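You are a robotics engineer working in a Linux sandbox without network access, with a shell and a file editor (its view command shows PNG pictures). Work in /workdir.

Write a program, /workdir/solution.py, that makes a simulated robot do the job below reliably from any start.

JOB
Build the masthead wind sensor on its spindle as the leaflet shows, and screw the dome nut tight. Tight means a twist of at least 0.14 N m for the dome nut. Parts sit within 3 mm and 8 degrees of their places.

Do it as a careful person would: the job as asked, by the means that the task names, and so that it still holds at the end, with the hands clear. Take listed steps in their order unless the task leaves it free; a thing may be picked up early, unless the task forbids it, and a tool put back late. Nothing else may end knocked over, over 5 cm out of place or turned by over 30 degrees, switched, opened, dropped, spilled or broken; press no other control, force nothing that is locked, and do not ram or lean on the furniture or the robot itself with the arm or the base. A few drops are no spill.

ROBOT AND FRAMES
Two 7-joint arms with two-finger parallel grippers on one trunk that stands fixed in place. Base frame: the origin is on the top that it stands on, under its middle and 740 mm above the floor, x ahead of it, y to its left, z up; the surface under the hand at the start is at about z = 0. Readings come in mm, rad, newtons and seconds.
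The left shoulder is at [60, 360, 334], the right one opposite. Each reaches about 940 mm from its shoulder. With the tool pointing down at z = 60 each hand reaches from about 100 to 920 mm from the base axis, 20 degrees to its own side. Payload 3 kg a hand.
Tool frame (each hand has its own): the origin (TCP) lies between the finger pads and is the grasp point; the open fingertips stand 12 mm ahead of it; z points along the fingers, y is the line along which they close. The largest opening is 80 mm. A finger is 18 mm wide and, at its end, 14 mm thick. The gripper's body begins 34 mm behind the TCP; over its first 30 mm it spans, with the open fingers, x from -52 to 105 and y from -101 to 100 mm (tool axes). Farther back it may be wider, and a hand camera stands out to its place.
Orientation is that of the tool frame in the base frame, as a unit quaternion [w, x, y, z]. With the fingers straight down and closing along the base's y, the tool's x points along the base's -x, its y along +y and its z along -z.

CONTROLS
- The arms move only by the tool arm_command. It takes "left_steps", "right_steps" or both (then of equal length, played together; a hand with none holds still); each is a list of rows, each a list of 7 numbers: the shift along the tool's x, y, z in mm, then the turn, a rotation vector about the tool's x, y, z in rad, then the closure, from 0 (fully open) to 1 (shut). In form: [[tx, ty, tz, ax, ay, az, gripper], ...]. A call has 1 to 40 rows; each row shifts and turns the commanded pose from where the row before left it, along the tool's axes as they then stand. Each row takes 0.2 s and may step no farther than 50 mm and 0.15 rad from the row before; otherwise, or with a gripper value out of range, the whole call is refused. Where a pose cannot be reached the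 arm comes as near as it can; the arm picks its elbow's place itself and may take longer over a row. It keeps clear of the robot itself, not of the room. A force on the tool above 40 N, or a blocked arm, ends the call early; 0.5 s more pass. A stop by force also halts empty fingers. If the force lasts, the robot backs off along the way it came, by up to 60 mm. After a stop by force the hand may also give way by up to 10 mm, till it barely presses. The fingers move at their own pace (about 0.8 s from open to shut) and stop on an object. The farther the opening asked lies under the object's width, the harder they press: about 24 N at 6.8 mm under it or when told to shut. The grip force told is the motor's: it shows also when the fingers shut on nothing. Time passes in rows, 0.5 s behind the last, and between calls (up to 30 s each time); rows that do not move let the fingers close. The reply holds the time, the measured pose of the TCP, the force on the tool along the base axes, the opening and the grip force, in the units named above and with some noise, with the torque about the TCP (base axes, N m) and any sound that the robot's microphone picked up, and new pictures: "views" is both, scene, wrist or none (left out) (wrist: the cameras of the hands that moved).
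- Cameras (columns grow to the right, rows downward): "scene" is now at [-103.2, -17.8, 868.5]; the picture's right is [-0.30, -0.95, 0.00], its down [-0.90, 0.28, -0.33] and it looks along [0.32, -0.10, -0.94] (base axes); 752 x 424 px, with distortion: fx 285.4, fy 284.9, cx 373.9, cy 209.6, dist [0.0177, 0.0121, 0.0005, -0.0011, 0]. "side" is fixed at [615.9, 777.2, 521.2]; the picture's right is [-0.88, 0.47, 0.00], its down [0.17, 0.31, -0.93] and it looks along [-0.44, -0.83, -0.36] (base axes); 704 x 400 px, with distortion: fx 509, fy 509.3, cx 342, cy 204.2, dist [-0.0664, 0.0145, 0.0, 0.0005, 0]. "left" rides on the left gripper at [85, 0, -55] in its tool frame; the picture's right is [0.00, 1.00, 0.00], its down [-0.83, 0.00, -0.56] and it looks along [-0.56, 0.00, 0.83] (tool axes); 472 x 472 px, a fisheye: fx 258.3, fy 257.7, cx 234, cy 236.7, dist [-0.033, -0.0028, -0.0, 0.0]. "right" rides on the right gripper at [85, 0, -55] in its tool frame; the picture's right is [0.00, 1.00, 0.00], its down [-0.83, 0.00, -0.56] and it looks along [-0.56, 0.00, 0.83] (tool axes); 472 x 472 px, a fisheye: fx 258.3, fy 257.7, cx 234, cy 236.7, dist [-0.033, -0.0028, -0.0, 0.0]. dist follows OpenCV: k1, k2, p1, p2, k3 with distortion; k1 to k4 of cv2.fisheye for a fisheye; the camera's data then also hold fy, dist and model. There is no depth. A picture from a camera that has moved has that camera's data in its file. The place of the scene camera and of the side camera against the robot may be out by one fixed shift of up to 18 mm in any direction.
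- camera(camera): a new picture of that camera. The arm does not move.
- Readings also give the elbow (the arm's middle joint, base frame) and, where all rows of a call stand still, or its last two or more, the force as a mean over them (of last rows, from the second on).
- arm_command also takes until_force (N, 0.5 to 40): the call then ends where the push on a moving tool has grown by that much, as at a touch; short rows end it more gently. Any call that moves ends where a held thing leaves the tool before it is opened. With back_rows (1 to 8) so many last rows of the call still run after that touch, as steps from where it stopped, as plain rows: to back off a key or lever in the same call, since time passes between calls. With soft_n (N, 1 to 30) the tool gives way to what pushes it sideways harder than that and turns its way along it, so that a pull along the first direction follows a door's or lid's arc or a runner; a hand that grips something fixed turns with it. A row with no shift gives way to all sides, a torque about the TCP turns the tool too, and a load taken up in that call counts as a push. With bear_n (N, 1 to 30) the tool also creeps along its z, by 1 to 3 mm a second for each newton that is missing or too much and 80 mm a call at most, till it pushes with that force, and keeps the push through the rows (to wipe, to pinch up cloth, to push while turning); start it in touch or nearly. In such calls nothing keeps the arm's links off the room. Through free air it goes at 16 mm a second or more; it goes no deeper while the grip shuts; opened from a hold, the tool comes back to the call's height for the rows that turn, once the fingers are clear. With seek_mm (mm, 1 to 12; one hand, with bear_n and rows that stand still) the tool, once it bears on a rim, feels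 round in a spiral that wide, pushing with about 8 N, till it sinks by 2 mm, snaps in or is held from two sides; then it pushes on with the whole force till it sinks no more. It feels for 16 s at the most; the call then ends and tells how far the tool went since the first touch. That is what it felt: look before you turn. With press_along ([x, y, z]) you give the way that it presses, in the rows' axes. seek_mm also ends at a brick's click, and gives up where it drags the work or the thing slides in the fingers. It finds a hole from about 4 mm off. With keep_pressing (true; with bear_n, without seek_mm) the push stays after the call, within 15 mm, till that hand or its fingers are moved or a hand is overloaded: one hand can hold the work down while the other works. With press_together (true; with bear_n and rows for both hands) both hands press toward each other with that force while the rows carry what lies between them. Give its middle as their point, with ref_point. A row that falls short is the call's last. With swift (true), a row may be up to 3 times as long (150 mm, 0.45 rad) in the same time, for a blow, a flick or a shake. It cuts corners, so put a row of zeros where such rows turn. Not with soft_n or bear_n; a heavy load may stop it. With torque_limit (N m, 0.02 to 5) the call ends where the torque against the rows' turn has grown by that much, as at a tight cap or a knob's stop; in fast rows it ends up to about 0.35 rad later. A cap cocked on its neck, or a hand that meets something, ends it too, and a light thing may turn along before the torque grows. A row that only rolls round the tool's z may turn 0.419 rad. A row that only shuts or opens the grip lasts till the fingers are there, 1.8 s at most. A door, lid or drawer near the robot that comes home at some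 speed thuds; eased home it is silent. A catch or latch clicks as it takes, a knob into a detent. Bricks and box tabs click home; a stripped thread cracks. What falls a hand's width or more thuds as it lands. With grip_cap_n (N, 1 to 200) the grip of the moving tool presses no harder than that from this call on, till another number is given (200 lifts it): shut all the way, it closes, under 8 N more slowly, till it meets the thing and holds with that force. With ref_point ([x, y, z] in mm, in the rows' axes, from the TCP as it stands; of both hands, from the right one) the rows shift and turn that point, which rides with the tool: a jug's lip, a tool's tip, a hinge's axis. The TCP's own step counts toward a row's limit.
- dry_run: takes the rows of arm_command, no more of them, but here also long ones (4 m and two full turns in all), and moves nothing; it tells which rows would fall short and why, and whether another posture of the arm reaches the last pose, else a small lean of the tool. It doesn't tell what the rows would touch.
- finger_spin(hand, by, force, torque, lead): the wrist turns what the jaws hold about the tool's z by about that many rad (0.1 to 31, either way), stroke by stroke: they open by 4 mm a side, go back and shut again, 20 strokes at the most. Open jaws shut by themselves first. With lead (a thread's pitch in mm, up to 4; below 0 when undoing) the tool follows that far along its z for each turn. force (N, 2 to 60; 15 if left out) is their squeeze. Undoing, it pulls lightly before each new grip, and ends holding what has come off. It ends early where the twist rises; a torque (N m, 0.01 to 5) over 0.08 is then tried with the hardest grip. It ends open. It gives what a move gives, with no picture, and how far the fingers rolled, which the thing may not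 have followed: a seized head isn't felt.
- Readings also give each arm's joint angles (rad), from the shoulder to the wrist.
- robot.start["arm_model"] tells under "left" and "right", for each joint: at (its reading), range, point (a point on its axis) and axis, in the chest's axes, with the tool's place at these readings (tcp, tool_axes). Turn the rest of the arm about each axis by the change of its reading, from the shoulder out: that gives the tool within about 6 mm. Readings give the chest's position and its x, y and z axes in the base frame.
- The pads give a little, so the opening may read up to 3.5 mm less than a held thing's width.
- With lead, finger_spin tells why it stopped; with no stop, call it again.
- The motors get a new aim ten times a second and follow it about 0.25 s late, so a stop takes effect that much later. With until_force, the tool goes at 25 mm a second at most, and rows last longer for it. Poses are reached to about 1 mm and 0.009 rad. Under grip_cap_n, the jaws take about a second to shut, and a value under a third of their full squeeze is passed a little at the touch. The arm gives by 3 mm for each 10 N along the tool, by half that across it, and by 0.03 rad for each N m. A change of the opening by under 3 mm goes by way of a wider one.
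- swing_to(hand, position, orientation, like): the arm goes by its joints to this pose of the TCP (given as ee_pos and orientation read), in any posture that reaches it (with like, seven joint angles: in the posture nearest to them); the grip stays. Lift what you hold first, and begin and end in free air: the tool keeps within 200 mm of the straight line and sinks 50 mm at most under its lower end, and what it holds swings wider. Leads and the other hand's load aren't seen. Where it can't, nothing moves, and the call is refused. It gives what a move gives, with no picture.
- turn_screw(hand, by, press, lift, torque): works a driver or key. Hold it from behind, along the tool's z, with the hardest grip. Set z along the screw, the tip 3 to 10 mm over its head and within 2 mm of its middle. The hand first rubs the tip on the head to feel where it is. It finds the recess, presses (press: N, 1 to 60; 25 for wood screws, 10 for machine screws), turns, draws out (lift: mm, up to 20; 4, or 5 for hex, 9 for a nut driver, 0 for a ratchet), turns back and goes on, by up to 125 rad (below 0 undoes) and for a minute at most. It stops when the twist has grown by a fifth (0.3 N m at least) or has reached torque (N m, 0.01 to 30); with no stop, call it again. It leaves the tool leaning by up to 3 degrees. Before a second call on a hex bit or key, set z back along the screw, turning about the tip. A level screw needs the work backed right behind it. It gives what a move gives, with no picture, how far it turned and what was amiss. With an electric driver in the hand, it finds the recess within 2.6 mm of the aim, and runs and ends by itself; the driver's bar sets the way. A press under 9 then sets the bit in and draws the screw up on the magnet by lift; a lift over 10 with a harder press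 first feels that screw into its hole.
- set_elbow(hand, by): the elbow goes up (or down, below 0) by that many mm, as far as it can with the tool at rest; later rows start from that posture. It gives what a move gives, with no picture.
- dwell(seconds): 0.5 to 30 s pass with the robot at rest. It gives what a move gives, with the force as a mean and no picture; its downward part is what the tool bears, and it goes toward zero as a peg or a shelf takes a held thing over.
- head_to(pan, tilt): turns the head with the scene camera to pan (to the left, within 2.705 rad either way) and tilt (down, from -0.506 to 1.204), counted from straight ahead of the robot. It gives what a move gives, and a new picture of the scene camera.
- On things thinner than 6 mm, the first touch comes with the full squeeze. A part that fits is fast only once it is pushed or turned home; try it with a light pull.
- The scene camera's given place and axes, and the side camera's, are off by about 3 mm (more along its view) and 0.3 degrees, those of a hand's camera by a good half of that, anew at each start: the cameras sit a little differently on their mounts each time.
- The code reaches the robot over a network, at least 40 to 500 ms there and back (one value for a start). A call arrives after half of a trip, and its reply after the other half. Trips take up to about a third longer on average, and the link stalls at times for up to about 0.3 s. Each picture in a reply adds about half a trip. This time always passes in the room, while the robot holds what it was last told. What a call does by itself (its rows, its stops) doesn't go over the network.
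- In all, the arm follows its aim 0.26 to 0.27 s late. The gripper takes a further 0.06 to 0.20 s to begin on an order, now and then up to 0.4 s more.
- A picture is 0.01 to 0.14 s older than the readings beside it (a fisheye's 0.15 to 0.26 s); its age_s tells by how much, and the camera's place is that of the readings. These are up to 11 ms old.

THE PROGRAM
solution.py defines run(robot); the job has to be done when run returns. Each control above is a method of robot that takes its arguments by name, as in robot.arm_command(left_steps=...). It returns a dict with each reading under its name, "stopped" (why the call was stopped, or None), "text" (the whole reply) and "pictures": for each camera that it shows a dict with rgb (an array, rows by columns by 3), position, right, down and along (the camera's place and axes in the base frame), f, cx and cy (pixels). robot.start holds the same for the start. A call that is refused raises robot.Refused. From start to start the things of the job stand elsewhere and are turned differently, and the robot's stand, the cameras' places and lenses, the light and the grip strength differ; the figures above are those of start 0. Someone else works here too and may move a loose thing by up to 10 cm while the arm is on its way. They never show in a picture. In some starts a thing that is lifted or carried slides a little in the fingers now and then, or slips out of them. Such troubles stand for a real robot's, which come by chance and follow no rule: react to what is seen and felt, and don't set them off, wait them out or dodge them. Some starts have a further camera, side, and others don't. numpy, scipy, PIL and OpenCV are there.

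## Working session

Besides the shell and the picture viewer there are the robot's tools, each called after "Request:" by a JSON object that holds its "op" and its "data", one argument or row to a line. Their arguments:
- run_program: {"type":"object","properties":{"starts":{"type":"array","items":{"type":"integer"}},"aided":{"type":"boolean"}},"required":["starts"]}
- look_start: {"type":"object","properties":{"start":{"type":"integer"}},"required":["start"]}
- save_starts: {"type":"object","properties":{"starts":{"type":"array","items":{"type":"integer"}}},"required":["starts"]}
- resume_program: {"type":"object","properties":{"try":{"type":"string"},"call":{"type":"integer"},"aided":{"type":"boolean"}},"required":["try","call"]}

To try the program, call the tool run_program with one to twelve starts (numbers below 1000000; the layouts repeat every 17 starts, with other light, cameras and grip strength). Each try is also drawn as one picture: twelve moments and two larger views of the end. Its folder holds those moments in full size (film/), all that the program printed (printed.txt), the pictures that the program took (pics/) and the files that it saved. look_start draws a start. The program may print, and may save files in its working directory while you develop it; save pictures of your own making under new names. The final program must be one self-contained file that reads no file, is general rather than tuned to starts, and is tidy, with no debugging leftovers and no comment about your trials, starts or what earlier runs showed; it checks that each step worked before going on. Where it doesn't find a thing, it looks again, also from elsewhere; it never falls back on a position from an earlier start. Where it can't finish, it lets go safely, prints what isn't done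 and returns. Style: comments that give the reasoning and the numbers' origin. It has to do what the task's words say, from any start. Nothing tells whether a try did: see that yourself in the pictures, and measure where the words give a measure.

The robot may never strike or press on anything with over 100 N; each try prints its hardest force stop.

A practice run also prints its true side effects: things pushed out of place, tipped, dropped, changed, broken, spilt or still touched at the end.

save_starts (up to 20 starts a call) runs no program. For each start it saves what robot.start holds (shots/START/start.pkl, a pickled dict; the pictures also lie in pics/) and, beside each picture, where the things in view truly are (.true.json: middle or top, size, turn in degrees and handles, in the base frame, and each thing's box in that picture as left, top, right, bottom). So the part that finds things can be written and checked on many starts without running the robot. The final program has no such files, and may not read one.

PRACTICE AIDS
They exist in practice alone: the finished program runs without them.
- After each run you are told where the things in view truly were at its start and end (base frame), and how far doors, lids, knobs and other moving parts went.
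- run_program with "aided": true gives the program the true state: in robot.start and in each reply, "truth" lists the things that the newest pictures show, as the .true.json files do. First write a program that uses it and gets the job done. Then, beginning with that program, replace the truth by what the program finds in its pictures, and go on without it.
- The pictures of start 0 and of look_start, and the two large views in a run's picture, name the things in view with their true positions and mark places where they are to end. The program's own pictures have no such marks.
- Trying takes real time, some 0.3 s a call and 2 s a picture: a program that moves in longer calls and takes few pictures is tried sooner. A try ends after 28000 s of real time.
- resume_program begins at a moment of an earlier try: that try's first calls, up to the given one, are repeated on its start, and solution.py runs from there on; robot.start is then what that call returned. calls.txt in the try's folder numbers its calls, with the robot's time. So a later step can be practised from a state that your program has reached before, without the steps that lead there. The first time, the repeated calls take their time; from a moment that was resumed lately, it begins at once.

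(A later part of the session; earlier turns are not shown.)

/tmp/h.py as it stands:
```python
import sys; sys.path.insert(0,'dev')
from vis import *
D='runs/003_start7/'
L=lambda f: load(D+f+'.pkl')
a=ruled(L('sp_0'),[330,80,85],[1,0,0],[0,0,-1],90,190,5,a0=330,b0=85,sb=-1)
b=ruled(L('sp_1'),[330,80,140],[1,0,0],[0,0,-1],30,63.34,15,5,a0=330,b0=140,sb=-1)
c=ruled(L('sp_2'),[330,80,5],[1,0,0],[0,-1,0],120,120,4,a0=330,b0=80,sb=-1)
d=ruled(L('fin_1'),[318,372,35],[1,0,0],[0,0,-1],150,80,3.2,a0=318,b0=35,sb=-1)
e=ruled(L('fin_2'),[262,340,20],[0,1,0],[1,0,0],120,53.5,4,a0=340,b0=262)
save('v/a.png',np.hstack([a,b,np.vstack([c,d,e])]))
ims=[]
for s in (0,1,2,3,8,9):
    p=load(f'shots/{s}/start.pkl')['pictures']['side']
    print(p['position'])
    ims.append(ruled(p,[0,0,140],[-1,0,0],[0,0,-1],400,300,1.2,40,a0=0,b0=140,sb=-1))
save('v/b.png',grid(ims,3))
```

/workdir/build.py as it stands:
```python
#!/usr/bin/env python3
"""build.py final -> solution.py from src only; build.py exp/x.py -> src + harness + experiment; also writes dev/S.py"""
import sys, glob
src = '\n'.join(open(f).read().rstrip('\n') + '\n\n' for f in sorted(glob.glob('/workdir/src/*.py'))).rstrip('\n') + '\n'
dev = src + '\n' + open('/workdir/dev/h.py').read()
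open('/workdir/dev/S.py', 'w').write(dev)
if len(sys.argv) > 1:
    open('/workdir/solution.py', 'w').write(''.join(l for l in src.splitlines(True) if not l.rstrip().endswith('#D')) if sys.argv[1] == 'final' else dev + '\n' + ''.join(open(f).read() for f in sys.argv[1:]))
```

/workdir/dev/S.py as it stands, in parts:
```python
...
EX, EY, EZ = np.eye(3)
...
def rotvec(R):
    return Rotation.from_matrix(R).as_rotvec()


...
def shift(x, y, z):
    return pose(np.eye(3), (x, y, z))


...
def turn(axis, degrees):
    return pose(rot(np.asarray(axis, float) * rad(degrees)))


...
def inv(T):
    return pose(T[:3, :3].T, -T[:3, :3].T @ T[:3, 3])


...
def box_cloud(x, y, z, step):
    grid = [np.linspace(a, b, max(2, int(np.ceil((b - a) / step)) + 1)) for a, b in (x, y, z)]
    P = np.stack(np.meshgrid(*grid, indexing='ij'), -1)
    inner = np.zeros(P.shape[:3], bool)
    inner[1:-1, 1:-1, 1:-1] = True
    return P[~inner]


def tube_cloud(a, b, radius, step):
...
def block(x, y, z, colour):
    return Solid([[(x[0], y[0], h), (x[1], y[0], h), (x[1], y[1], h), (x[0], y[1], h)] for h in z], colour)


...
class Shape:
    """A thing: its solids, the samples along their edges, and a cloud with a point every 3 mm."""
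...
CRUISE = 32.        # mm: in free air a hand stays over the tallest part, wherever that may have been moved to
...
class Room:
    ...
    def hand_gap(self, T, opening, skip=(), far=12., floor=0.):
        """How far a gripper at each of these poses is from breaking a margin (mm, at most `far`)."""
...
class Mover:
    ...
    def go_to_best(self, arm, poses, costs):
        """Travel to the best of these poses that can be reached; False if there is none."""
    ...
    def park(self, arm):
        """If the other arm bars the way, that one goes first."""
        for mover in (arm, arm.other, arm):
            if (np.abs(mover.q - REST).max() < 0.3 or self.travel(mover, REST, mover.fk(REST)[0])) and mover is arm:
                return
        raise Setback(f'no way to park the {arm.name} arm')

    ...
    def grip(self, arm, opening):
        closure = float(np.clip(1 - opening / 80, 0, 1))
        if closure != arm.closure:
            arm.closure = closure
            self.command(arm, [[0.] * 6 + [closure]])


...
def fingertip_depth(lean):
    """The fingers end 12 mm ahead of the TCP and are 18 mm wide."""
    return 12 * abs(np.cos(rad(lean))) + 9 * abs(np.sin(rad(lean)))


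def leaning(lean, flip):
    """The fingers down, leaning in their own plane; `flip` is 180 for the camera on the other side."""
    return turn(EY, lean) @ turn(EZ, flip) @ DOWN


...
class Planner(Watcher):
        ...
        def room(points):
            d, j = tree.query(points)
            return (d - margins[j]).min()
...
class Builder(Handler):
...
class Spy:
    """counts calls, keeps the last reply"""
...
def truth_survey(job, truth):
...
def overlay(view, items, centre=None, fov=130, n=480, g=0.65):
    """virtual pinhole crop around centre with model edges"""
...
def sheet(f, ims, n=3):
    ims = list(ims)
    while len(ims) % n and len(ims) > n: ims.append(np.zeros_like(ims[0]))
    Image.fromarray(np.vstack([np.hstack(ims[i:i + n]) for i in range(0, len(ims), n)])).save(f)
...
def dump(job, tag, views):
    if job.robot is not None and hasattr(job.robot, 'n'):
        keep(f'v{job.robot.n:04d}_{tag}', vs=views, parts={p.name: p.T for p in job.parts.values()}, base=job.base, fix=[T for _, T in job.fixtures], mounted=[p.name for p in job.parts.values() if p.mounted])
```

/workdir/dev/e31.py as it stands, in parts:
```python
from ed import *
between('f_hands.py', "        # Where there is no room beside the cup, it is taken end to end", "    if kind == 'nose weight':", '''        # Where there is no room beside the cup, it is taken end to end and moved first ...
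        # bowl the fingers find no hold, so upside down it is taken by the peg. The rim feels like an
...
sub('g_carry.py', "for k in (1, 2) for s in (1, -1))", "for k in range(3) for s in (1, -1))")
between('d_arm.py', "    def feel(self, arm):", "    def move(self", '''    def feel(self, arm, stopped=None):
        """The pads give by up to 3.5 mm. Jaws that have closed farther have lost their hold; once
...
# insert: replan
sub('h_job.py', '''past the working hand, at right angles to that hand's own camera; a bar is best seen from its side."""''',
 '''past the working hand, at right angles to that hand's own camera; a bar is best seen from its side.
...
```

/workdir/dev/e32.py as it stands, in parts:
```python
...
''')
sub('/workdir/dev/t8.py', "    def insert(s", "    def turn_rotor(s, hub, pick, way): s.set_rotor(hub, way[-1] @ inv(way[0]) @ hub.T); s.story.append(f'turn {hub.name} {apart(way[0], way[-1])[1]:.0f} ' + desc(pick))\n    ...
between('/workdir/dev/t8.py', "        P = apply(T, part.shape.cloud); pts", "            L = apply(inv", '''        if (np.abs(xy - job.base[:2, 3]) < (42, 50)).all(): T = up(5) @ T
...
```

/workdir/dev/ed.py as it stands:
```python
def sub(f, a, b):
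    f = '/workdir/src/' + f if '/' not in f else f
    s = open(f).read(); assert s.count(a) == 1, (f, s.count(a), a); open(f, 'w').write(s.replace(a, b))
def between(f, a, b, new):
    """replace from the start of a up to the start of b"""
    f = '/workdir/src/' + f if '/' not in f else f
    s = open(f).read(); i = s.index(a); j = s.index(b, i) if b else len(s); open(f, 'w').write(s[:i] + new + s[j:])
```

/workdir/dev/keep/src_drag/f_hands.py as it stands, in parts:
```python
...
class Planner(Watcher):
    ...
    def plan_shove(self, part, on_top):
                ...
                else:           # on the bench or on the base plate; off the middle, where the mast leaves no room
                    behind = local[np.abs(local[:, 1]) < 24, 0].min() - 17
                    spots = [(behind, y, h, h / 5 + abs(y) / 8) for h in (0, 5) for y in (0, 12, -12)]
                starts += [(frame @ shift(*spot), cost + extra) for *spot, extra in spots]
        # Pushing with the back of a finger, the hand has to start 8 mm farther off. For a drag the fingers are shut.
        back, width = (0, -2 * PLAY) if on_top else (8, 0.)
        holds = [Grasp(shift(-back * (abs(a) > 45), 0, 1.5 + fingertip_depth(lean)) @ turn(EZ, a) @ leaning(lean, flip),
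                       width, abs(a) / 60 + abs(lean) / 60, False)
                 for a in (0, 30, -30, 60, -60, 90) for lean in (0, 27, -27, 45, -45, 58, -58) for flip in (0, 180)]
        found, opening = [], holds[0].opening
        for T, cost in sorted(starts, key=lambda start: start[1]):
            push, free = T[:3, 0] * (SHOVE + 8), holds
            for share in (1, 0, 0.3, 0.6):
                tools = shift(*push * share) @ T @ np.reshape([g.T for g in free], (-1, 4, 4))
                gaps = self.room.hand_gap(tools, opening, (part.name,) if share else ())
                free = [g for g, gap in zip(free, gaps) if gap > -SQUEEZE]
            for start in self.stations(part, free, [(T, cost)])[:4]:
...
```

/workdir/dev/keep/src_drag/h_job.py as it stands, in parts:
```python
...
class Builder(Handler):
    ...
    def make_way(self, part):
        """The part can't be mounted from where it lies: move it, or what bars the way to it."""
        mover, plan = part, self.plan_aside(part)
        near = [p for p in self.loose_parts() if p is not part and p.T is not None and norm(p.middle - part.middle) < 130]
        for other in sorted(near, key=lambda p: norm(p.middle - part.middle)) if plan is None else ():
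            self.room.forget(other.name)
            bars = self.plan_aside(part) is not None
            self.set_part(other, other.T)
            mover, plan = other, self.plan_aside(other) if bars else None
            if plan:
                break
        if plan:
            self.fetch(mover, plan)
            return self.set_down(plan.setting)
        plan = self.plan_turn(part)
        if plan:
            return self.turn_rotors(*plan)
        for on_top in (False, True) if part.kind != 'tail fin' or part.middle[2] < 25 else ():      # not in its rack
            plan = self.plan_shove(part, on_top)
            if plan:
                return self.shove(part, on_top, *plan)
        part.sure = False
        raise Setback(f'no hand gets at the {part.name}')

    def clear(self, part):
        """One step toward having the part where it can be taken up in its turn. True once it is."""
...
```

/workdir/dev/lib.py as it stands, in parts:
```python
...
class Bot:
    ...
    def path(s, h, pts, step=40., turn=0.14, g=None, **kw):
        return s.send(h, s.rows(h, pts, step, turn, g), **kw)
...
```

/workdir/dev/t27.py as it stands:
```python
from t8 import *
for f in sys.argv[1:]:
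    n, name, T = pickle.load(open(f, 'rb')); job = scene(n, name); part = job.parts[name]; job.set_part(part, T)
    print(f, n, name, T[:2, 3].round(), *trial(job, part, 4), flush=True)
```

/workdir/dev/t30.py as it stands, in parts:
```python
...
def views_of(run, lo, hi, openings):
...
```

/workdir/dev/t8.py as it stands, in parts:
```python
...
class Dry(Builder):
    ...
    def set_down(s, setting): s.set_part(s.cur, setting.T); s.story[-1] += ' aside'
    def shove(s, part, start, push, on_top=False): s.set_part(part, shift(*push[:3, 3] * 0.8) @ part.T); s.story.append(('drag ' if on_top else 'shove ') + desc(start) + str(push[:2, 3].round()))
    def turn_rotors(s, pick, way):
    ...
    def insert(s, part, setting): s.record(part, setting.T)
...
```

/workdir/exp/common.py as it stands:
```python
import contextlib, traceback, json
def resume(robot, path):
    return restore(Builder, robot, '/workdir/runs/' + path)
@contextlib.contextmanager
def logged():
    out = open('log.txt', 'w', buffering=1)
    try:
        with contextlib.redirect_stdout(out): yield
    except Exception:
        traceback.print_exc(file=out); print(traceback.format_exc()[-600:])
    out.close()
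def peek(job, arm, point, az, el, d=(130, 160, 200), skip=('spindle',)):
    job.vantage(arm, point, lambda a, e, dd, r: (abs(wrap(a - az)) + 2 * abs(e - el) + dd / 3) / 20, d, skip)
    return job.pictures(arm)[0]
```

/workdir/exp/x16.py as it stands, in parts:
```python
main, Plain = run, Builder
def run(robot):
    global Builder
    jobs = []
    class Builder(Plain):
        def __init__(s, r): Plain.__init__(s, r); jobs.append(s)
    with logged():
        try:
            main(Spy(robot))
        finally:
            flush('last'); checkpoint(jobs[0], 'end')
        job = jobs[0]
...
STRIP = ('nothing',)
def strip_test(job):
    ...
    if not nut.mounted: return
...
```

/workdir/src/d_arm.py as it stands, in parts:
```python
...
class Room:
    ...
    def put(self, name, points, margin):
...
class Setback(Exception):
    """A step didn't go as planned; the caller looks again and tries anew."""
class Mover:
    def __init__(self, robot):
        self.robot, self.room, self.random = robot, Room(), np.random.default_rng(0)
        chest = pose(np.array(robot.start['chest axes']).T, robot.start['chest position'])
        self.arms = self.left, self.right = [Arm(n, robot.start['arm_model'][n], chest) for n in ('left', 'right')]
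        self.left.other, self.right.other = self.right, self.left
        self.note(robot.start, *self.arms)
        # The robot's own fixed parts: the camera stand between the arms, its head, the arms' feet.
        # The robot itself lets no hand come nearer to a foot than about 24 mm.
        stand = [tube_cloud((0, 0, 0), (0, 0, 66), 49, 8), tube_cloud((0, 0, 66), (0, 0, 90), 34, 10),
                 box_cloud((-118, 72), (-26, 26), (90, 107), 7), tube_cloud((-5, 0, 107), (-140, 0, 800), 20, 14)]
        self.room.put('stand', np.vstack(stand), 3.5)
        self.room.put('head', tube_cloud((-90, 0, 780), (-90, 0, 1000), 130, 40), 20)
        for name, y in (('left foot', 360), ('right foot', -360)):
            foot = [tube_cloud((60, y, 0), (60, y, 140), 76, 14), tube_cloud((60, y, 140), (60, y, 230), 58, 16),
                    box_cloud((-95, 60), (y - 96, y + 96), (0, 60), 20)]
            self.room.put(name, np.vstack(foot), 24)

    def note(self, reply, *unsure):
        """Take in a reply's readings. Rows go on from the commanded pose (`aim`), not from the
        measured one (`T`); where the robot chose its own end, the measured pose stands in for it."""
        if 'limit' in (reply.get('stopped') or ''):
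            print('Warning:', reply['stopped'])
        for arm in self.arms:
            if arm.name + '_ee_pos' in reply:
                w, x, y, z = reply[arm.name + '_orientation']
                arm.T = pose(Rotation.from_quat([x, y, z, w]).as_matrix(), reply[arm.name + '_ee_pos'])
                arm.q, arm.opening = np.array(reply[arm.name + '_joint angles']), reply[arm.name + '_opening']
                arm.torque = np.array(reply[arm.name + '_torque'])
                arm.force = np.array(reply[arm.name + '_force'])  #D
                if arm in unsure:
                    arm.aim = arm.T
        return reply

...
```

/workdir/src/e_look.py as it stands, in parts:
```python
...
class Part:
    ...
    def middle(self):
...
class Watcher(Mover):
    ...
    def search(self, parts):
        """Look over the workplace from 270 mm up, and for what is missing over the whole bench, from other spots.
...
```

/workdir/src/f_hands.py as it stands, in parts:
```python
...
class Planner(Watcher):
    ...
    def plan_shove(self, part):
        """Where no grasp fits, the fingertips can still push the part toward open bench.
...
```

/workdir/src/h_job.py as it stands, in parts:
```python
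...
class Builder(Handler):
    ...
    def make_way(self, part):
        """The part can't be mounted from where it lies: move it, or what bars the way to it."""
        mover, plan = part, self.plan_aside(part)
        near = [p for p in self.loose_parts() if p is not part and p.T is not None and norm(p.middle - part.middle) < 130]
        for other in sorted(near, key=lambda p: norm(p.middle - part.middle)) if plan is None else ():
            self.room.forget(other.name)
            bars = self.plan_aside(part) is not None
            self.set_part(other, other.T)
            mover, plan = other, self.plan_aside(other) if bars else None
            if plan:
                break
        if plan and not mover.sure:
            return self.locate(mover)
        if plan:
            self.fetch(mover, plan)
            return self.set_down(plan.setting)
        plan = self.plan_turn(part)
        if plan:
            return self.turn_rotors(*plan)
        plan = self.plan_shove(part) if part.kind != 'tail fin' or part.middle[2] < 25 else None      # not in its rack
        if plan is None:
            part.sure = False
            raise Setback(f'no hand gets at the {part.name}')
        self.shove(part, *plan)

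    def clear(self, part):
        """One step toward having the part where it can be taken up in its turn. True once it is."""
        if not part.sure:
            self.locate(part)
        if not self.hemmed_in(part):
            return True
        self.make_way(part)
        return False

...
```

View /workdir/runs/052_start102/film.png

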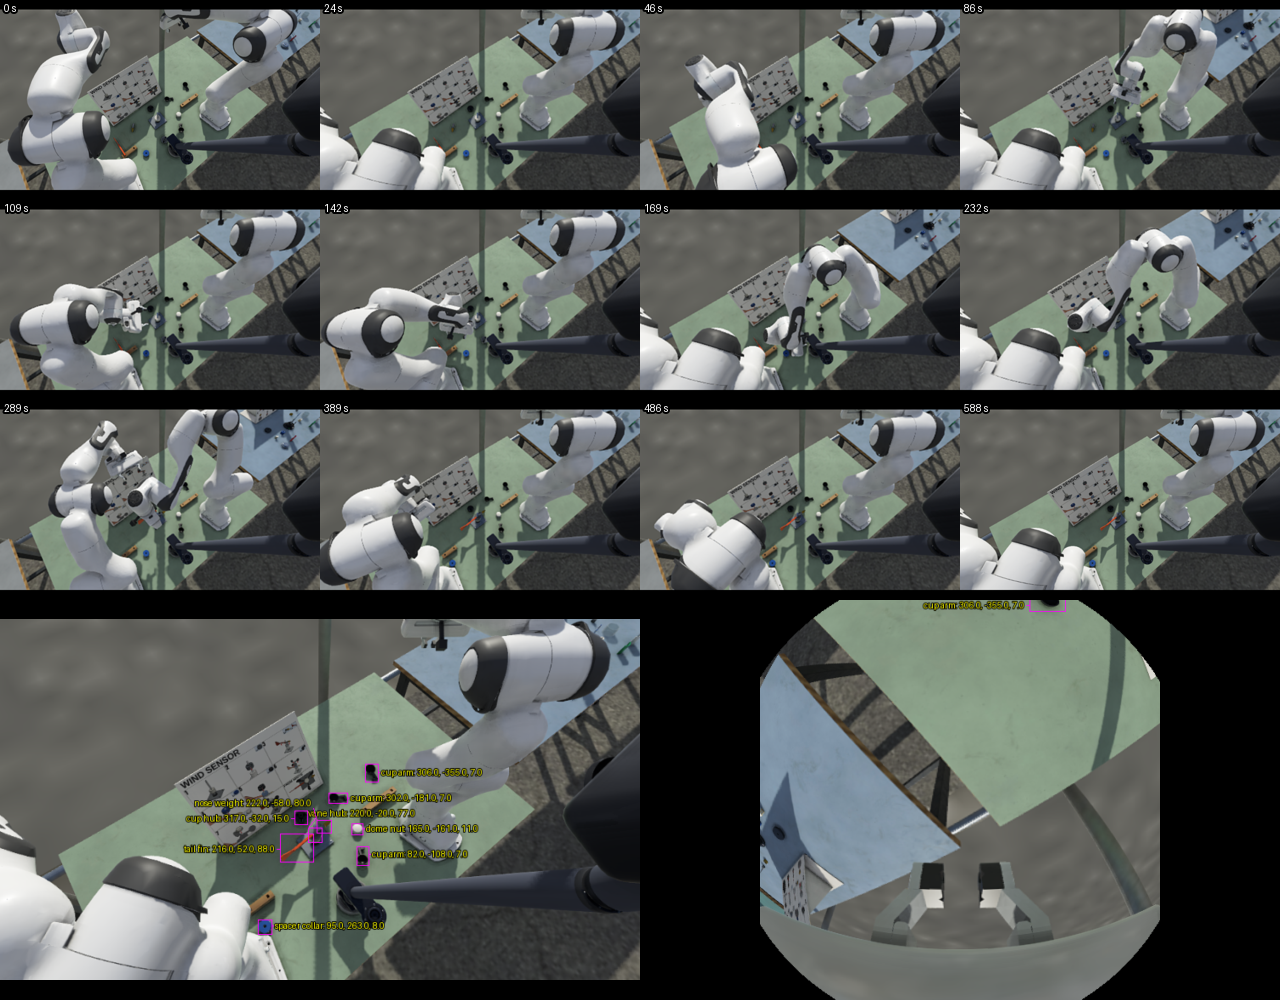

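```bash
cd /workdir && grep -l dry_run exp/* dev/*.py dev/keep/*.py; grep -rn "fall short\|falls short\|too near\|too close" runs/*/printed.txt runs/*/log.txt 2>/dev/null | cut -c1-330 | head -12; cat exp/x16.py | head -3; ls exp
```

```text
exp/x11.py
exp/x12.py
runs/022_start0/log.txt:38:[ 431.69 -642.48  348.83] -> [50.  0. 14.] {'stopped': None, 'right hand would fall short': "row 12, 13, 14, 15, 16, 17, 18, 19, 20, 21, 22, 23, 24, 25, 26, 27, 28, 29, 30 (row 12: the arm would meet the robot's body; short by 27.0 mm and 0.017 rad; no clear posture reaches the last pose from here)", '
runs/022_start0/log.txt:39:[ 431.69 -642.48  348.83] -> [87. 25. 14.] {'stopped': None, 'right hand would fall short': "row 12, 13, 14, 15, 16, 17, 18, 19, 20, 21, 22, 23, 24, 25, 26, 27, 28, 29, 30 (row 12: the arm would meet the robot's body; short by 14.0 mm and 0.017 rad; no clear posture reaches the last pose from here; it 
runs/022_start0/log.txt:40:[ 431.69 -642.48  348.83] -> [87. 25. 14.] {'stopped': None, 'right hand would fall short': "row 16, 17, 18, 19, 20, 21, 22, 23, 24, 25, 26, 27, 28, 29 (row 16: the arm would meet the robot's body; short by 25.0 mm and 0.017 rad; no clear posture reaches the last pose from here; it does with the tool t
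runs/022_start0/log.txt:41:[ 431.69 -642.48  348.83] -> [  0.   0. 110.] {'stopped': None, 'right hand would fall short': "row 12, 13, 14, 15, 16, 17, 18, 19, 20, 21, 22, 23, 24, 25, 26, 27, 28, 29, 30 (row 12: the arm would meet the robot's body; short by 22.0 mm and 0.017 rad; no clear posture reaches the last pose from here)"
runs/022_start0/log.txt:43:[260. 270. 120.] -> [110. 330.  35.] {'stopped': None, 'right hand would fall short': "row 7, 8, 9, 10, 11, 12, 13, 14, 15, 16, 17, 18, 19, 20, 21, 22, 23, 24, 25, 26, 27, 28, 29, 30 (row 7: the arm would meet the robot's body; short by 6.0 mm and 0.0 rad; no clear posture reaches the last pose from he
runs/022_start0/log.txt:44:[260. 270. 120.] -> [185. 272.  35.] {'stopped': None, 'right hand would fall short': "row 12, 13, 14, 15, 16, 17, 18, 19, 20, 21, 22, 23, 24, 25, 26, 27, 28, 29, 30 (row 12: the arm would meet the robot's body; short by 4.0 mm and 0.0 rad; no clear posture reaches the last pose from here; it does with
main, Plain = run, Builder
def run(robot):
    global Builder
common.py
x1.py
x10.py
x11.py
x12.py
x13.py
x14.py
x15.py
x16.py
x17.py
x18.py
x19.py
x2.py
x20.py
x3.py
x4.py
x5.py
x6.py
x7.py
x8.py
x9.py
```

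```bash
cd /workdir && cat exp/x12.py; ls runs/023*; cut -c1-260 runs/023_start0/log.txt | head -50; sed -n 43,44p runs/022_start0/log.txt
```

```text
def run(robot):
  with logged():
    job = Builder(Spy(robot)); truth_survey(job, robot.start['truth']); rng = np.random.default_rng(1); data = []
    job.park(job.right); job.park(job.left)
    def dry(arm, goal, n=40):
        w, d = rotvec(arm.aim[:3, :3].T @ goal[:3, :3]), goal[:3, 3] - arm.aim[:3, 3]
        rows = [[*((arm.aim[:3, :3] @ rot(w * i / n)).T @ d / n).tolist(), *(w / n).tolist(), arm.closure] for i in range(n)]
        r = robot.dry_run(**{arm.name + '_steps': rows})
        data.append(dict(arm=arm.name, q=arm.q, aim=arm.aim, goal=goal, opening=arm.opening, other=arm.other.q, text=r.get(arm.name + ' hand would fall short')))
    for arm in job.arms[::-1]:
        job.grip(arm, 53); s = arm.side
        for target, (x, y) in [((0, 0), (180, 120 * s)), ((0, 0), (210, 0)), ((0, 0), (180, -110 * s)), ((0, 0), (80, 170 * s)), ((60, -360 * s), (290, -280 * s)), ((60, -360 * s), (200, -180 * s)), ((60, 360 * s), (290, 300 * s)), ((60, 360 * s), (160, 160 * s))]:
            for rep in range(2):
                away = unit(np.r_[x - target[0], y - target[1], 0])
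                poses = np.array([shift(x, y, rng.uniform(70, 110)) @ turn(np.cross(EZ, away), rng.uniform(0, 35)) @ turn(unit(np.r_[rng.normal(size=2), 0]), 12) @ turn(EZ, rng.uniform(0, 360)) @ DOWN for _ in range(200)])
                poses = poses[job.room.hand_gap(poses, 53, floor=CRUISE) > 5][:20]
                ok = len(poses) and job.go_to_best(arm, poses, rng.random(len(poses)) * 2); print(arm.name, x, y, ok, arm.q)
                if not ok: continue
                for k in range(16):
                    p = np.r_[target, 15] + np.r_[away[:2] * rng.uniform(20, 90) + rng.normal(0, 40, 2), 0]
                    goal = pose(rot(rng.normal(0, 0.12, 3)) @ arm.aim[:3, :3], p); dry(arm, goal)
        job.park(arm)
    pickle.dump(data, open('probe.pkl', 'wb'))
calls.txt
film.png
log.txt
printed.txt
probe.pkl
solution.py
[260. 270. 120.] -> [110. 330.  35.] {'stopped': None, 'right hand would fall short': "row 7, 8, 9, 10, 11, 12, 13, 14, 15, 16, 17, 18, 19, 20, 21, 22, 23, 24, 25, 26, 27, 28, 29, 30 (row 7: the arm would meet the robot's body; short by 6.0 mm and 0.0 rad; no clear posture reaches the last pose from here)", 'truth': [{'name': 'vane hub', 'centre': [87.0, 25.0, 15.0], 'size': [43.0, 43.0, 29.0], 'yaw': 118.0, 'tilt': 0, 'foot_top_z': [0.0, 29.0]}, {'name': 'spacer collar', 'centre': [91.0, 165.0, 8.0], 'size': [38.0, 38.0, 16.0], 'yaw': 43.0, 'tilt': 0, 'foot_top_z': [0.0, 16.0]}, {'name': 'cup hub', 'centre': [317.0, -32.0, 15.0], 'size': [43.0, 43.0, 29.0], 'yaw': -93.0, 'tilt': 0, 'foot_top_z': [0.0, 29.0]}, {'name': 'tail fin', 'centre': [218.0, 272.0, 34.0], 'size': [124.0, 8.0, 56.0], 'yaw': 0.0, 'tilt': 2, 'foot_top_z': [3.0, 64.0]}, {'name': 'nose weight', 'centre': [278.0, 140.0, 7.0], 'size': [57.0, 15.0, 26.0], 'yaw': 136.0, 'tilt': 16, 'foot_top_z':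 [-14.0, 27.0]}, {'name': 'cup arm', 'centre': [306.0, -355.0, 7.0], 'size': [66.0, 19.0, 39.0], 'yaw': -5.0, 'tilt': 88, 'foot_top_z': [-11.0, 25.0]}, {'name': 'cup arm', 'centre': [302.0, -181.0, 7.0], 'size': [66.0, 19.0, 39.0], 'yaw': 70.0, 'tilt': 88, 'foot_top_z': [-11.0, 25.0]}, {'name': 'cup arm', 'centre': [82.0, -108.0, 7.0], 'size': [66.0, 19.0, 39.0], 'yaw': 153.0, 'tilt': 88, 'foot_top_z': [-11.0, 25.0]}, {'name': 'dome nut', 'centre': [165.0, -161.0, 11.0], 'size': [36.0, 36.0, 21.0], 'yaw': -70.0, 'tilt': 0, 'foot_top_z': [0.0, 21.0]}, {'name': 'leaflet', 'centre': [470.0, 33.0, 133.0], 'size': [420.0, 193.0, 265.0], 'yaw': -88.0, 'tilt': 0, 'foot_top_z': [0.0, 265.0]}], 'pictures': {}} right hand would fall short: row 7, 8, 9, 10, 11, 12, 13, 14, 15, 16, 17, 18, 19, 20, 21, 22, 23, 24, 25, 26, 27, 28, 29, 30 (row 7: the arm would meet the robot's body; short by 6.0 mm and 0.0 rad; no clear posture reaches the last pose from here)
[260. 270. 120.] -> [185. 272.  35.] {'stopped': None, 'right hand would fall short': "row 12, 13, 14, 15, 16, 17, 18, 19, 20, 21, 22, 23, 24, 25, 26, 27, 28, 29, 30 (row 12: the arm would meet the robot's body; short by 4.0 mm and 0.0 rad; no clear posture reaches the last pose from here; it does with the tool turned by [0.367, 0.367, 0.0] rad about the base axes)", 'truth': [{'name': 'vane hub', 'centre': [87.0, 25.0, 15.0], 'size': [43.0, 43.0, 29.0], 'yaw': 118.0, 'tilt': 0, 'foot_top_z': [0.0, 29.0]}, {'name': 'spacer collar', 'centre': [91.0, 165.0, 8.0], 'size': [38.0, 38.0, 16.0], 'yaw': 43.0, 'tilt': 0, 'foot_top_z': [0.0, 16.0]}, {'name': 'cup hub', 'centre': [317.0, -32.0, 15.0], 'size': [43.0, 43.0, 29.0], 'yaw': -93.0, 'tilt': 0, 'foot_top_z': [0.0, 29.0]}, {'name': 'tail fin', 'centre': [218.0, 272.0, 34.0], 'size':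 [124.0, 8.0, 56.0], 'yaw': 0.0, 'tilt': 2, 'foot_top_z': [3.0, 64.0]}, {'name': 'nose weight', 'centre': [278.0, 140.0, 7.0], 'size': [57.0, 15.0, 26.0], 'yaw': 136.0, 'tilt': 16, 'foot_top_z': [-14.0, 27.0]}, {'name': 'cup arm', 'centre': [306.0, -355.0, 7.0], 'size': [66.0, 19.0, 39.0], 'yaw': -5.0, 'tilt': 88, 'foot_top_z': [-11.0, 25.0]}, {'name': 'cup arm', 'centre': [302.0, -181.0, 7.0], 'size': [66.0, 19.0, 39.0], 'yaw': 70.0, 'tilt': 88, 'foot_top_z': [-11.0, 25.0]}, {'name': 'cup arm', 'centre': [82.0, -108.0, 7.0], 'size': [66.0, 19.0, 39.0], 'yaw': 153.0, 'tilt': 88, 'foot_top_z': [-11.0, 25.0]}, {'name': 'dome nut', 'centre': [165.0, -161.0, 11.0], 'size': [36.0, 36.0, 21.0], 'yaw': -70.0, 'tilt': 0, 'foot_top_z': [0.0, 21.0]}, {'name': 'leaflet', 'centre': [470.0, 33.0, 133.0], 'size': [420.0, 193.0, 265.0], 'yaw': -88.0, 'tilt': 0, 'foot_top_z': [0.0, 265.0]}], 'pictures': {}} right hand would fall short: row 12, 13, 14, 15, 16, 17, 18, 19, 20, 21, 22, 23, 24, 25, 26, 27, 28, 29, 30 (row 12: the arm would meet the robot's body; short by 4.0 mm and 0.0 rad; no clear posture reaches the last pose from here; it does with the tool turned by [0.367, 0.367, 0.0] rad about the base axes)cut: runs/023_start0/log.txt: No such file or directory
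```

```bash
cd /workdir && cat > exp/x21.py <<'E'
import re
def run(robot):
  with logged():
    job = Builder(Spy(robot)); truth_survey(job, robot.start['truth']); data = []
    job.park(job.right); job.park(job.left)
    def row(A, B, c):
        D = inv(A) @ B; return [*D[:3, 3].tolist(), *rotvec(D[:3, :3]).tolist(), c]
    for arm, own in ((job.right, False), (job.left, True)):
        foot = np.array([60, 360, 0.])
        def at(az, r, z, lean, flip): return shift(*foot) @ turn(EZ, az) @ shift(r, 0, z) @ leaning(lean, flip)
        for flip in (0, 180):
            poses = np.array([at(az, r, z, lean, flip) for az in (-40, -25, -55) for r in (230, 270) for z in (130, 180) for lean in ((15,) if own else (30, 42))])
            poses = poses[job.room.hand_gap(poses, 50, floor=CRUISE) > 5]
            ok = job.go_to_best(arm, poses, np.zeros(len(poses))); print(arm.name, flip, ok, arm.q)
            if not ok: continue
            for opening in (48, 0):
                job.grip(arm, opening)
                for az in (-110, -90, -70, -50, -25, 0):
                    for lean in (15, 27) if own else (27, 42, 58):
                        P = [at(az, 200, 100, lean, flip)] + [at(az, r, 1.8 + fingertip_depth(lean), lean, flip) for r in np.arange(190, 76, -3)]
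                        r = robot.dry_run(**{arm.name + '_steps': [row(A, B, arm.closure) for A, B in zip([arm.aim] + P, P)]})
                        text = r.get(arm.name + ' hand would fall short') or ''; m = re.search(r'\(row (\d+): ([^;]*)', text)
                        g = job.room.hand_gap(np.array(P), opening, tuple(k for k in job.room.things if k != 'left foot'))
                        mine = int(np.argmax(g < -2))
                        data.append((arm.name, opening, P, text))
                        print(arm.name, 'flip', flip, 'open', opening, 'az', az, 'lean', lean, 'robot stops at r', m and 190 - 3 * (int(m[1]) - 2), m and m[2][-22:], 'model', 190 - 3 * (mine - 1))
        job.park(arm)
    pickle.dump(data, open('probe.pkl', 'wb'))
E
python3 build.py exp/common.py exp/x21.py
```

```text
(no output)
```

Request:
{"op": "run_program", "data": {
  "starts": [0],
  "aided": true
}}

```text
start 0: the program ran to its end; ended at 56 s after 144 calls; force stops 0; side effects: none; picture: runs/055_start0/film.png
truly, at the start (base frame, mm): vane hub middle [87.0, 25.0, 15.0], turned 118.0 degrees; spacer collar middle [91.0, 165.0, 8.0], turned 43.0 degrees; cup hub middle [317.0, -32.0, 15.0], turned -93.0 degrees; tail fin middle [218.0, 272.0, 34.0], turned 0.0 degrees; nose weight middle [278.0, 140.0, 7.0], turned 136.0 degrees; cup arm middle [306.0, -355.0, 7.0], turned -5.0 degrees; cup arm middle [302.0, -181.0, 7.0], turned 70.0 degrees; cup arm middle [82.0, -108.0, 7.0], turned 153.0 degrees; dome nut middle [165.0, -161.0, 11.0], turned -70.0 degrees; leaflet middle [470.0, 33.0, 133.0], turned -88.0 degrees
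truly, at the end (base frame, mm): vane hub middle [87.0, 25.0, 15.0], turned 118.0 degrees; spacer collar middle [91.0, 165.0, 8.0], turned 43.0 degrees; cup hub middle [317.0, -32.0, 15.0], turned -93.0 degrees; tail fin middle [218.0, 272.0, 34.0], turned 0.0 degrees; nose weight middle [278.0, 140.0, 7.0], turned 136.0 degrees; cup arm middle [306.0, -355.0, 7.0], turned -5.0 degrees; cup arm middle [302.0, -181.0, 7.0], turned 70.0 degrees; cup arm middle [82.0, -108.0, 7.0], turned 153.0 degrees; dome nut middle [165.0, -161.0, 11.0], turned -70.0 degrees
```

```bash
cd /workdir && cp dev/keep/final_v4.py solution.py; sed -e "s/robot stops at //; s/ meet the robot's body/ body/" runs/055_start0/log.txt | awk '{printf "%s | ", $0; if (NR%2==0) print ""}' | sed 's/right //g; s/flip /f/g; s/open /o/g; s/lean /l/g' | cut -c1-150
```

```text
0 True [0.4  0.53 0.7  2.15 0.76 0.59 1.07] | f0 o48 az -110 l27 r 193  body model 172 | 
f0 o48 az -110 l42 r 193  body model 151 | f0 o48 az -110 l58 r 193  body model 190 | 
f0 o48 az -90 l27 r 163  body model 172 | f0 o48 az -90 l42 r 190  body model 145 | 
f0 o48 az -90 l58 r 193 (1 is at the shoulder) model 190 | f0 o48 az -70 l27 r 166  body model 172 | 
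f0 o48 az -70 l42 r 139  body model 145 | f0 o48 az -70 l58 r 109  body model 190 | 
f0 o48 az -50 l27 r 166  body model 172 | f0 o48 az -50 l42 r 136  body model 145 | 
f0 o48 az -50 l58 r 109  body model 190 | f0 o48 az -25 l27 r 166  body model 172 | 
f0 o48 az -25 l42 r 136  body model 145 | f0 o48 az -25 l58 r 109  body model 190 | 
f0 o48 az 0 l27 r 163  body model 172 | f0 o48 az 0 l42 r 136  body model 145 | 
f0 o48 az 0 l58 r 193 the arm is stretched model 190 | f0 o0 az -110 l27 r 193  body model 172 | 
f0 o0 az -110 l42 r 193  body model 151 | f0 o0 az -110 l58 r 193  body model 190 | 
f0 o0 az -90 l27 r 163  body model 172 | f0 o0 az -90 l42 r 190  body model 145 | 
f0 o0 az -90 l58 r 193 (1 is at the shoulder) model 190 | f0 o0 az -70 l27 r 166  body model 172 | 
f0 o0 az -70 l42 r 139  body model 145 | f0 o0 az -70 l58 r 109  body model 190 | 
f0 o0 az -50 l27 r 166  body model 172 | f0 o0 az -50 l42 r 136  body model 145 | 
f0 o0 az -50 l58 r 109  body model 190 | f0 o0 az -25 l27 r 166  body model 172 | 
f0 o0 az -25 l42 r 136  body model 145 | f0 o0 az -25 l58 r 109  body model 190 | 
f0 o0 az 0 l27 r 163  body model 172 | f0 o0 az 0 l42 r 136  body model 145 | 
f0 o0 az 0 l58 r 193 the arm is stretched model 190 | 180 True [-0.28  0.8   1.35  2.45 -0.78  0.39 -0.56] | 
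f180 o48 az -110 l27 r 193  body model 163 | f180 o48 az -110 l42 r 193  body model 190 | 
f180 o48 az -110 l58 r 193  body model 190 | f180 o48 az -90 l27 r 124  body model 136 | 
f180 o48 az -90 l42 r 106  body model 190 | f180 o48 az -90 l58 r 193 (1 is at the shoulder) model 190 | 
f180 o48 az -70 l27 r 127  body model 124 | f180 o48 az -70 l42 r 106  body model 190 | 
f180 o48 az -70 l58 r 88  body model 190 | f180 o48 az -50 l27 r 127  body model 124 | 
f180 o48 az -50 l42 r 109  body model 190 | f180 o48 az -50 l58 r 88  body model 190 | 
f180 o48 az -25 l27 r 127  body model 124 | f180 o48 az -25 l42 r 106  body model 190 | 
f180 o48 az -25 l58 r 88  body model 190 | f180 o48 az 0 l27 r 124  body model 124 | 
f180 o48 az 0 l42 r 106  body model 190 | f180 o48 az 0 l58 r 193 the arm is stretched model 190 | 
f180 o0 az -110 l27 r 193  body model 163 | f180 o0 az -110 l42 r 193  body model 190 | 
f180 o0 az -110 l58 r 193  body model 190 | f180 o0 az -90 l27 r 124  body model 136 | 
f180 o0 az -90 l42 r 106  body model 190 | f180 o0 az -90 l58 r 193 (1 is at the shoulder) model 190 | 
f180 o0 az -70 l27 r 127  body model 124 | f180 o0 az -70 l42 r 106  body model 190 | 
f180 o0 az -70 l58 r 91  body model 190 | f180 o0 az -50 l27 r 127  body model 124 | 
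f180 o0 az -50 l42 r 109  body model 190 | f180 o0 az -50 l58 r 91  body model 190 | 
f180 o0 az -25 l27 r 127  body model 124 | f180 o0 az -25 l42 r 106  body model 190 | 
f180 o0 az -25 l58 r 91  body model 190 | f180 o0 az 0 l27 r 124  body model 124 | 
f180 o0 az 0 l42 r 106  body model 190 | f180 o0 az 0 l58 r 193 the arm is stretched model 190 | 
left 0 True [ 0.   -0.83  1.1   2.88  0.75  1.18 -0.59] | left f0 o48 az -110 l15 r 193 (1 is at the shoulder) model 190 | 
left f0 o48 az -110 l27 r 166  body model 172 | left f0 o48 az -90 l15 r 184  body model 190 | 
left f0 o48 az -90 l27 r 166  body model 172 | left f0 o48 az -70 l15 r 193 (1 is at the shoulder) model 190 | 
left f0 o48 az -70 l27 r 166  body model 172 | left f0 o48 az -50 l15 r 193 (1 is at the shoulder) model 190 | 
left f0 o48 az -50 l27 r 166  body model 172 | left f0 o48 az -25 l15 r 187  body model 190 | 
left f0 o48 az -25 l27 r 166  body model 172 | left f0 o48 az 0 l15 r 193  body model 190 | 
left f0 o48 az 0 l27 r 163  body model 172 | left f0 o0 az -110 l15 r 193 (1 is at the shoulder) model 190 | 
left f0 o0 az -110 l27 r 166  body model 172 | left f0 o0 az -90 l15 r 184  body model 190 | 
left f0 o0 az -90 l27 r 166  body model 172 | left f0 o0 az -70 l15 r 193 (1 is at the shoulder) model 190 | 
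left f0 o0 az -70 l27 r 166  body model 172 | left f0 o0 az -50 l15 r 193 (1 is at the shoulder) model 190 | 
left f0 o0 az -50 l27 r 166  body model 172 | left f0 o0 az -25 l15 r 187  body model 190 | 
left f0 o0 az -25 l27 r 166  body model 172 | left f0 o0 az 0 l15 r 193  body model 190 | 
left f0 o0 az 0 l27 r 163  body model 172 | left 180 True [-1.38  0.99  1.93  2.85 -0.87  1.31 -2.45] | 
left f180 o48 az -110 l15 r 193  body model 169 | left f180 o48 az -110 l27 r 193  body model 163 | 
left f180 o48 az -90 l15 r 193  body model 154 | left f180 o48 az -90 l27 r 154 (1 is at the shoulder) model 136 | 
left f180 o48 az -70 l15 r 193  body model 139 | left f180 o48 az -70 l27 r 157 (1 is at the shoulder) model 124 | 
left f180 o48 az -50 l15 r 193  body model 136 | left f180 o48 az -50 l27 r 154 (1 is at the shoulder) model 124 | 
left f180 o48 az -25 l15 r 193  body model 136 | left f180 o48 az -25 l27 r 157 (1 is at the shoulder) model 124 | 
left f180 o48 az 0 l15 r 193  body model 136 | left f180 o48 az 0 l27 r 154 (1 is at the shoulder) model 124 | 
left f180 o0 az -110 l15 r 193  body model 169 | left f180 o0 az -110 l27 r 193  body model 163 | 
left f180 o0 az -90 l15 r 193  body model 154 | left f180 o0 az -90 l27 r 154 (1 is at the shoulder) model 136 | 
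left f180 o0 az -70 l15 r 193  body model 139 | left f180 o0 az -70 l27 r 157 (1 is at the shoulder) model 124 | 
left f180 o0 az -50 l15 r 193  body model 136 | left f180 o0 az -50 l27 r 154 (1 is at the shoulder) model 124 | 
left f180 o0 az -25 l15 r 193  body model 136 | left f180 o0 az -25 l27 r 157 (1 is at the shoulder) model 124 | 
left f180 o0 az 0 l15 r 193  body model 136 | left f180 o0 az 0 l27 r 154 (1 is at the shoulder) model 124 | 
```

```bash
cd /workdir && cp -r src dev/keep/src_v5a && for f in f_hands g_carry h_job; do diff -u dev/keep/src_v4/$f.py dev/keep/src_drag/$f.py | patch src/$f.py; done; rm -f src/*.orig; python3 - <<'E'
import sys; sys.path.insert(0,'dev')
from ed import *
between('d_arm.py', "        for name, y in (('left foot'", "    def note(", """        for side, y in (('left', 360), ('right', -360)):
            foot = [tube_cloud((60, y, 0), (60, y, 140), 76, 14), tube_cloud((60, y, 140), (60, y, 230), 58, 16),
                    box_cloud((-95, 60), (y - 76, y + 76), (0, 60), 20)]
            self.room.put(side + ' foot', np.vstack(foot), 24)
            self.room.put(side + ' plate', box_cloud((-95, 60), (y - 98, y + 98), (0, 30), 7), 5)

""")
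sub('dev/t8.py', "def shove(s, part, start, push, on_top=False)", "def shove(s, part, on_top, start, push)")
E
python3 build.py; cd dev; export OMP_NUM_THREADS=1; (timeout 400 python3 t27.py moved_*.pkl > /tmp/r0.txt 2>&1 &); timeout 400 python3 t27.py rear_*.pkl fail_3*.pkl > /tmp/r1.txt 2>&1; sleep 8; cat /tmp/r0.txt /tmp/r1.txt | cut -c1-230
python3 - <<'E'
from t30 import *
vs = views_of('054_start114', 393, 437, dict(left=46, right=0))
ims = []
for k, y in ((0, 360), (4, -360), (7, 360), (11, -360), (3, -360), (10, -360)):
    sh = Shape(block((-95, 60), (y - 98, y + 98), (0, 30), 'x')); sh2 = Shape(block((-95, 60), (y - 76, y + 76), (0, 60), 'x'))
    ims.append(overlay(vs[k], [(sh, np.eye(4)), (sh2, np.eye(4))], np.array([10, y * 0.85, 20.]), 300, 480, 1.3))
sheet('/workdir/v/foot.png', ims, 3)
E
```

```text
moved_0_102.pkl 0 spacer collar [ 95. 263.] False  Setback: no hand gets at the spacer collar [16s]
moved_1_110.pkl 14 cup hub [171. 306.] False  Setback: no hand gets at the cup hub [12s]
moved_1_152.pkl 14 cup hub [ 68. 250.] False  Setback: no hand gets at the cup hub [12s]
moved_1_186.pkl 15 spacer collar [152. 424.] False  Setback: no hand gets at the spacer collar [10s]
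moved_1_78.pkl 16 vane hub [ 63. 250.] False  Setback: no hand gets at the vane hub [11s]
moved_2_16.pkl 16 vane hub [148. 279.] False  Setback: no hand gets at the vane hub [14s]
rear_1_11.pkl 9 cup arm 3 [  15. -221.] True l7.3(l24 w68)-l5.4(l24 w68) aside | l0.3(l7 w36)>r0.2(l0 w7)  [2s]
rear_1_4.pkl 10 cup arm 3 [102. 437.] False  Setback: no hand gets at the cup arm 3 [7s]
rear_1_8.pkl 14 nose weight [  31. -504.] True r8.0(l13 w8)-r4.9(l13 w8) aside | r0.2(l17 w8)-r1.8(l0 w8)  [2s]
fail_3_0_cup 1.pkl 2 cup arm 3 [363. -95.] True turn 90 l0.3(l0 w7) | r2.9(l24 w9)-r2.6(l24 w9) aside | r1.0(l0 w9)>l0.3(l0 w7)  [4s]
fail_3_0_cup 2.pkl 3 cup hub [320. 179.] True turn 90 r0.5(l0 w8) | l1.1(l20 w43)>r1.0(l0 w43)  [11s]
fail_3_1_dome2.pkl 12 dome nut [296. 115.] False turn 75 l0.3(l0 w7)  [11s]
fail_3_1_tail2.pkl 14 tail fin [296. 232.] False   [6s]
fail_3_2_cup 3.pkl 0 cup hub [306. -75.] False turn 30 r0.3(l0 w8)  [28s]bash: patch: command not found
bash: patch: command not found
bash: patch: command not found
```

View /workdir/v/foot.png

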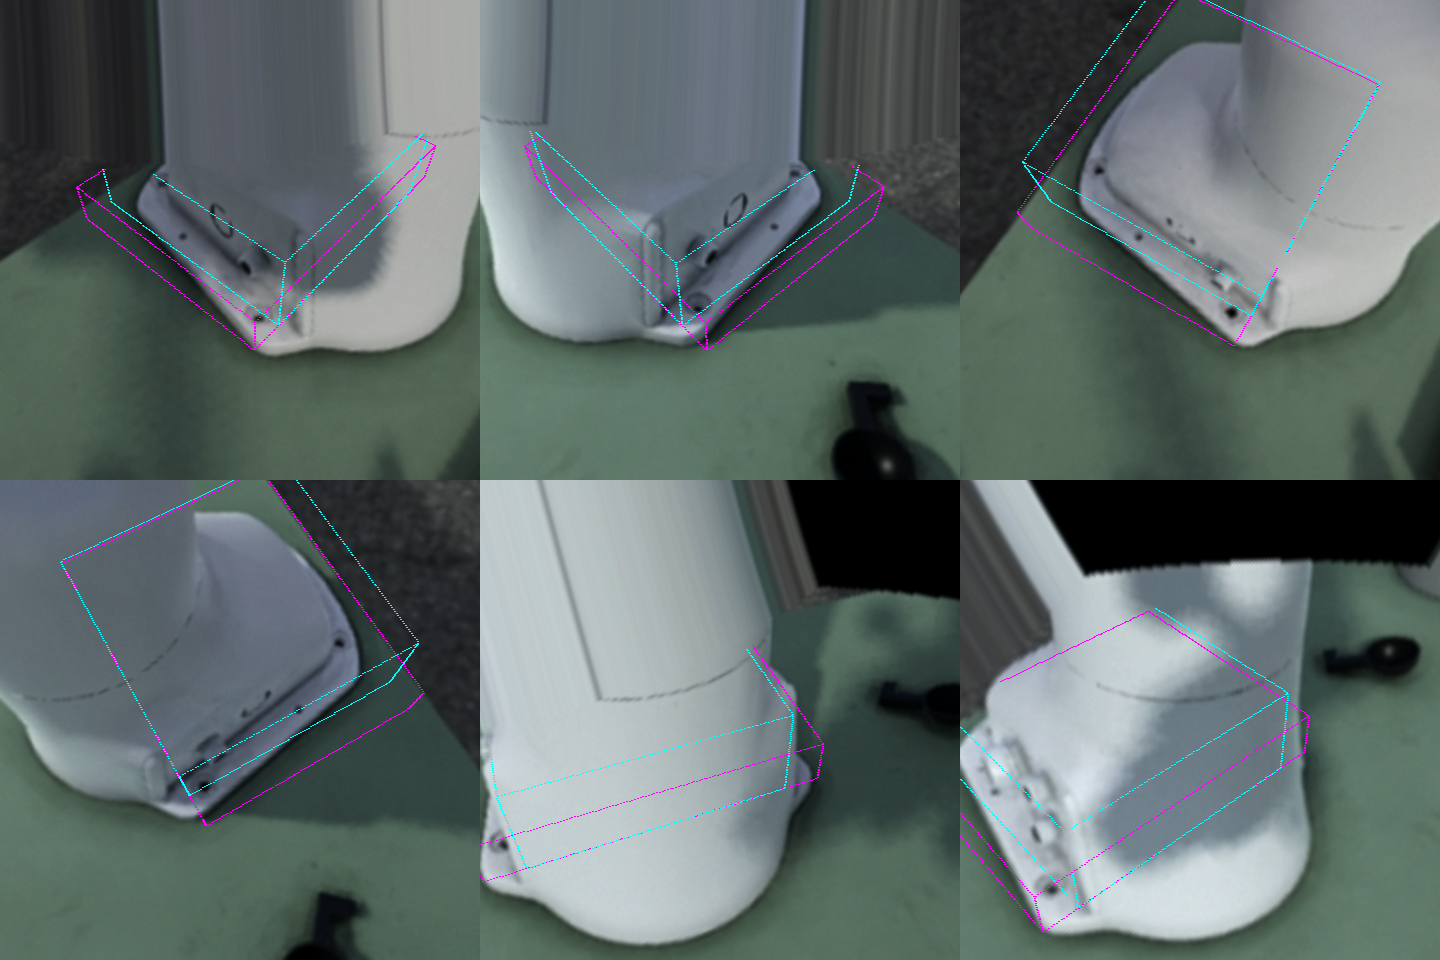

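```bash
cd /workdir && cp dev/keep/src_drag/f_hands.py dev/keep/src_drag/g_carry.py src/; python3 - <<'E'
import sys; sys.path.insert(0,'dev')
from ed import *
sub('d_arm.py', "box_cloud((-95, 60), (y - 98, y + 98), (0, 30), 7), 5)", "box_cloud((-95, 76), (y - 98, y + 98), (0, 20), 7), 5)")
between('h_job.py', "        plan = self.plan_shove(part) if", "    def clear(", """        for on_top in (False, True) if part.kind != 'tail fin' or part.middle[2] < 25 else ():      # not in its rack
            plan = self.plan_shove(part, on_top)
            if plan:
                return self.shove(part, on_top, *plan)
        part.sure = False
        raise Setback(f'no hand gets at the {part.name}')

""")
sub('f_hands.py', "(0, 27, -27, 45, -45, 58, -58) for flip", "(0, 27, -27, 38, -38, 47, -47) for flip")
E
python3 build.py; cd dev; export OMP_NUM_THREADS=1; (timeout 400 python3 t27.py moved_*.pkl > /tmp/r0.txt 2>&1 &); timeout 400 python3 t27.py rear_1_4.pkl fail_3_1*.pkl fail_3_2*.pkl > /tmp/r1.txt 2>&1; sleep 8; cat /tmp/r0.txt /tmp/r1.txt | cut -c1-230
```

```text
moved_0_102.pkl 0 spacer collar [ 95. 263.] True drag r29.9(l38 w-10)[ -0. -68.] | l2.5(l42 w38)-l1.0(l42 w38)  [9s]
moved_1_110.pkl 14 cup hub [171. 306.] False  Setback: no hand gets at the cup hub [19s]
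moved_1_152.pkl 14 cup hub [ 68. 250.] True drag r24.3(l38 w-10)[ 59. -34.] | l2.7(l50 w43)-l1.5(l50 w43)  [8s]
moved_1_186.pkl 15 spacer collar [152. 424.] True drag l25.6(l38 w-10)[68.  0.] | l1.6(l42 w38)-l0.9(l42 w38)  [13s]
moved_1_78.pkl 16 vane hub [ 63. 250.] True drag r25.2(l38 w-10)[ 59. -34.] | r1.9(l42 w43)-r0.9(l42 w43)  [8s]
moved_2_16.pkl 16 vane hub [148. 279.] True drag r13.0(l27 w-10)[ 48. -48.] | l2.3(l42 w43)-l1.0(l42 w43)  [8s]
rear_1_4.pkl 10 cup arm 3 [102. 437.] True drag l32.4(l38 w-10)[59. 34.] | l2.6(l14 w36)>r0.9(l10 w7)  [8s]
fail_3_1_dome2.pkl 12 dome nut [296. 115.] True turn 75 l0.3(l0 w7) | shove l5.9(l27 w0)[ 0. 68.] | r5.0(l0 w36)-r2.5(l0 w36) aside | r2.5(l48 w36)>l0.4(l0 w36)  [15s]
fail_3_1_tail2.pkl 14 tail fin [296. 232.] True shove l2.4(l0 w0)[ 0. 68.] | l1.6(l15 w7)>r2.6(l12 w8)  [3s]
fail_3_2_cup 3.pkl 0 cup hub [306. -75.] False turn 30 r0.3(l0 w8) | shove r8.0(l0 w0)[-48. -48.] | dome nut:r1.8(l0 w36)-r2.1(l0 w36) aside | cup arm 2:r2.1(l17 w36)-r2.1(l17 w36) aside  [56s]
```

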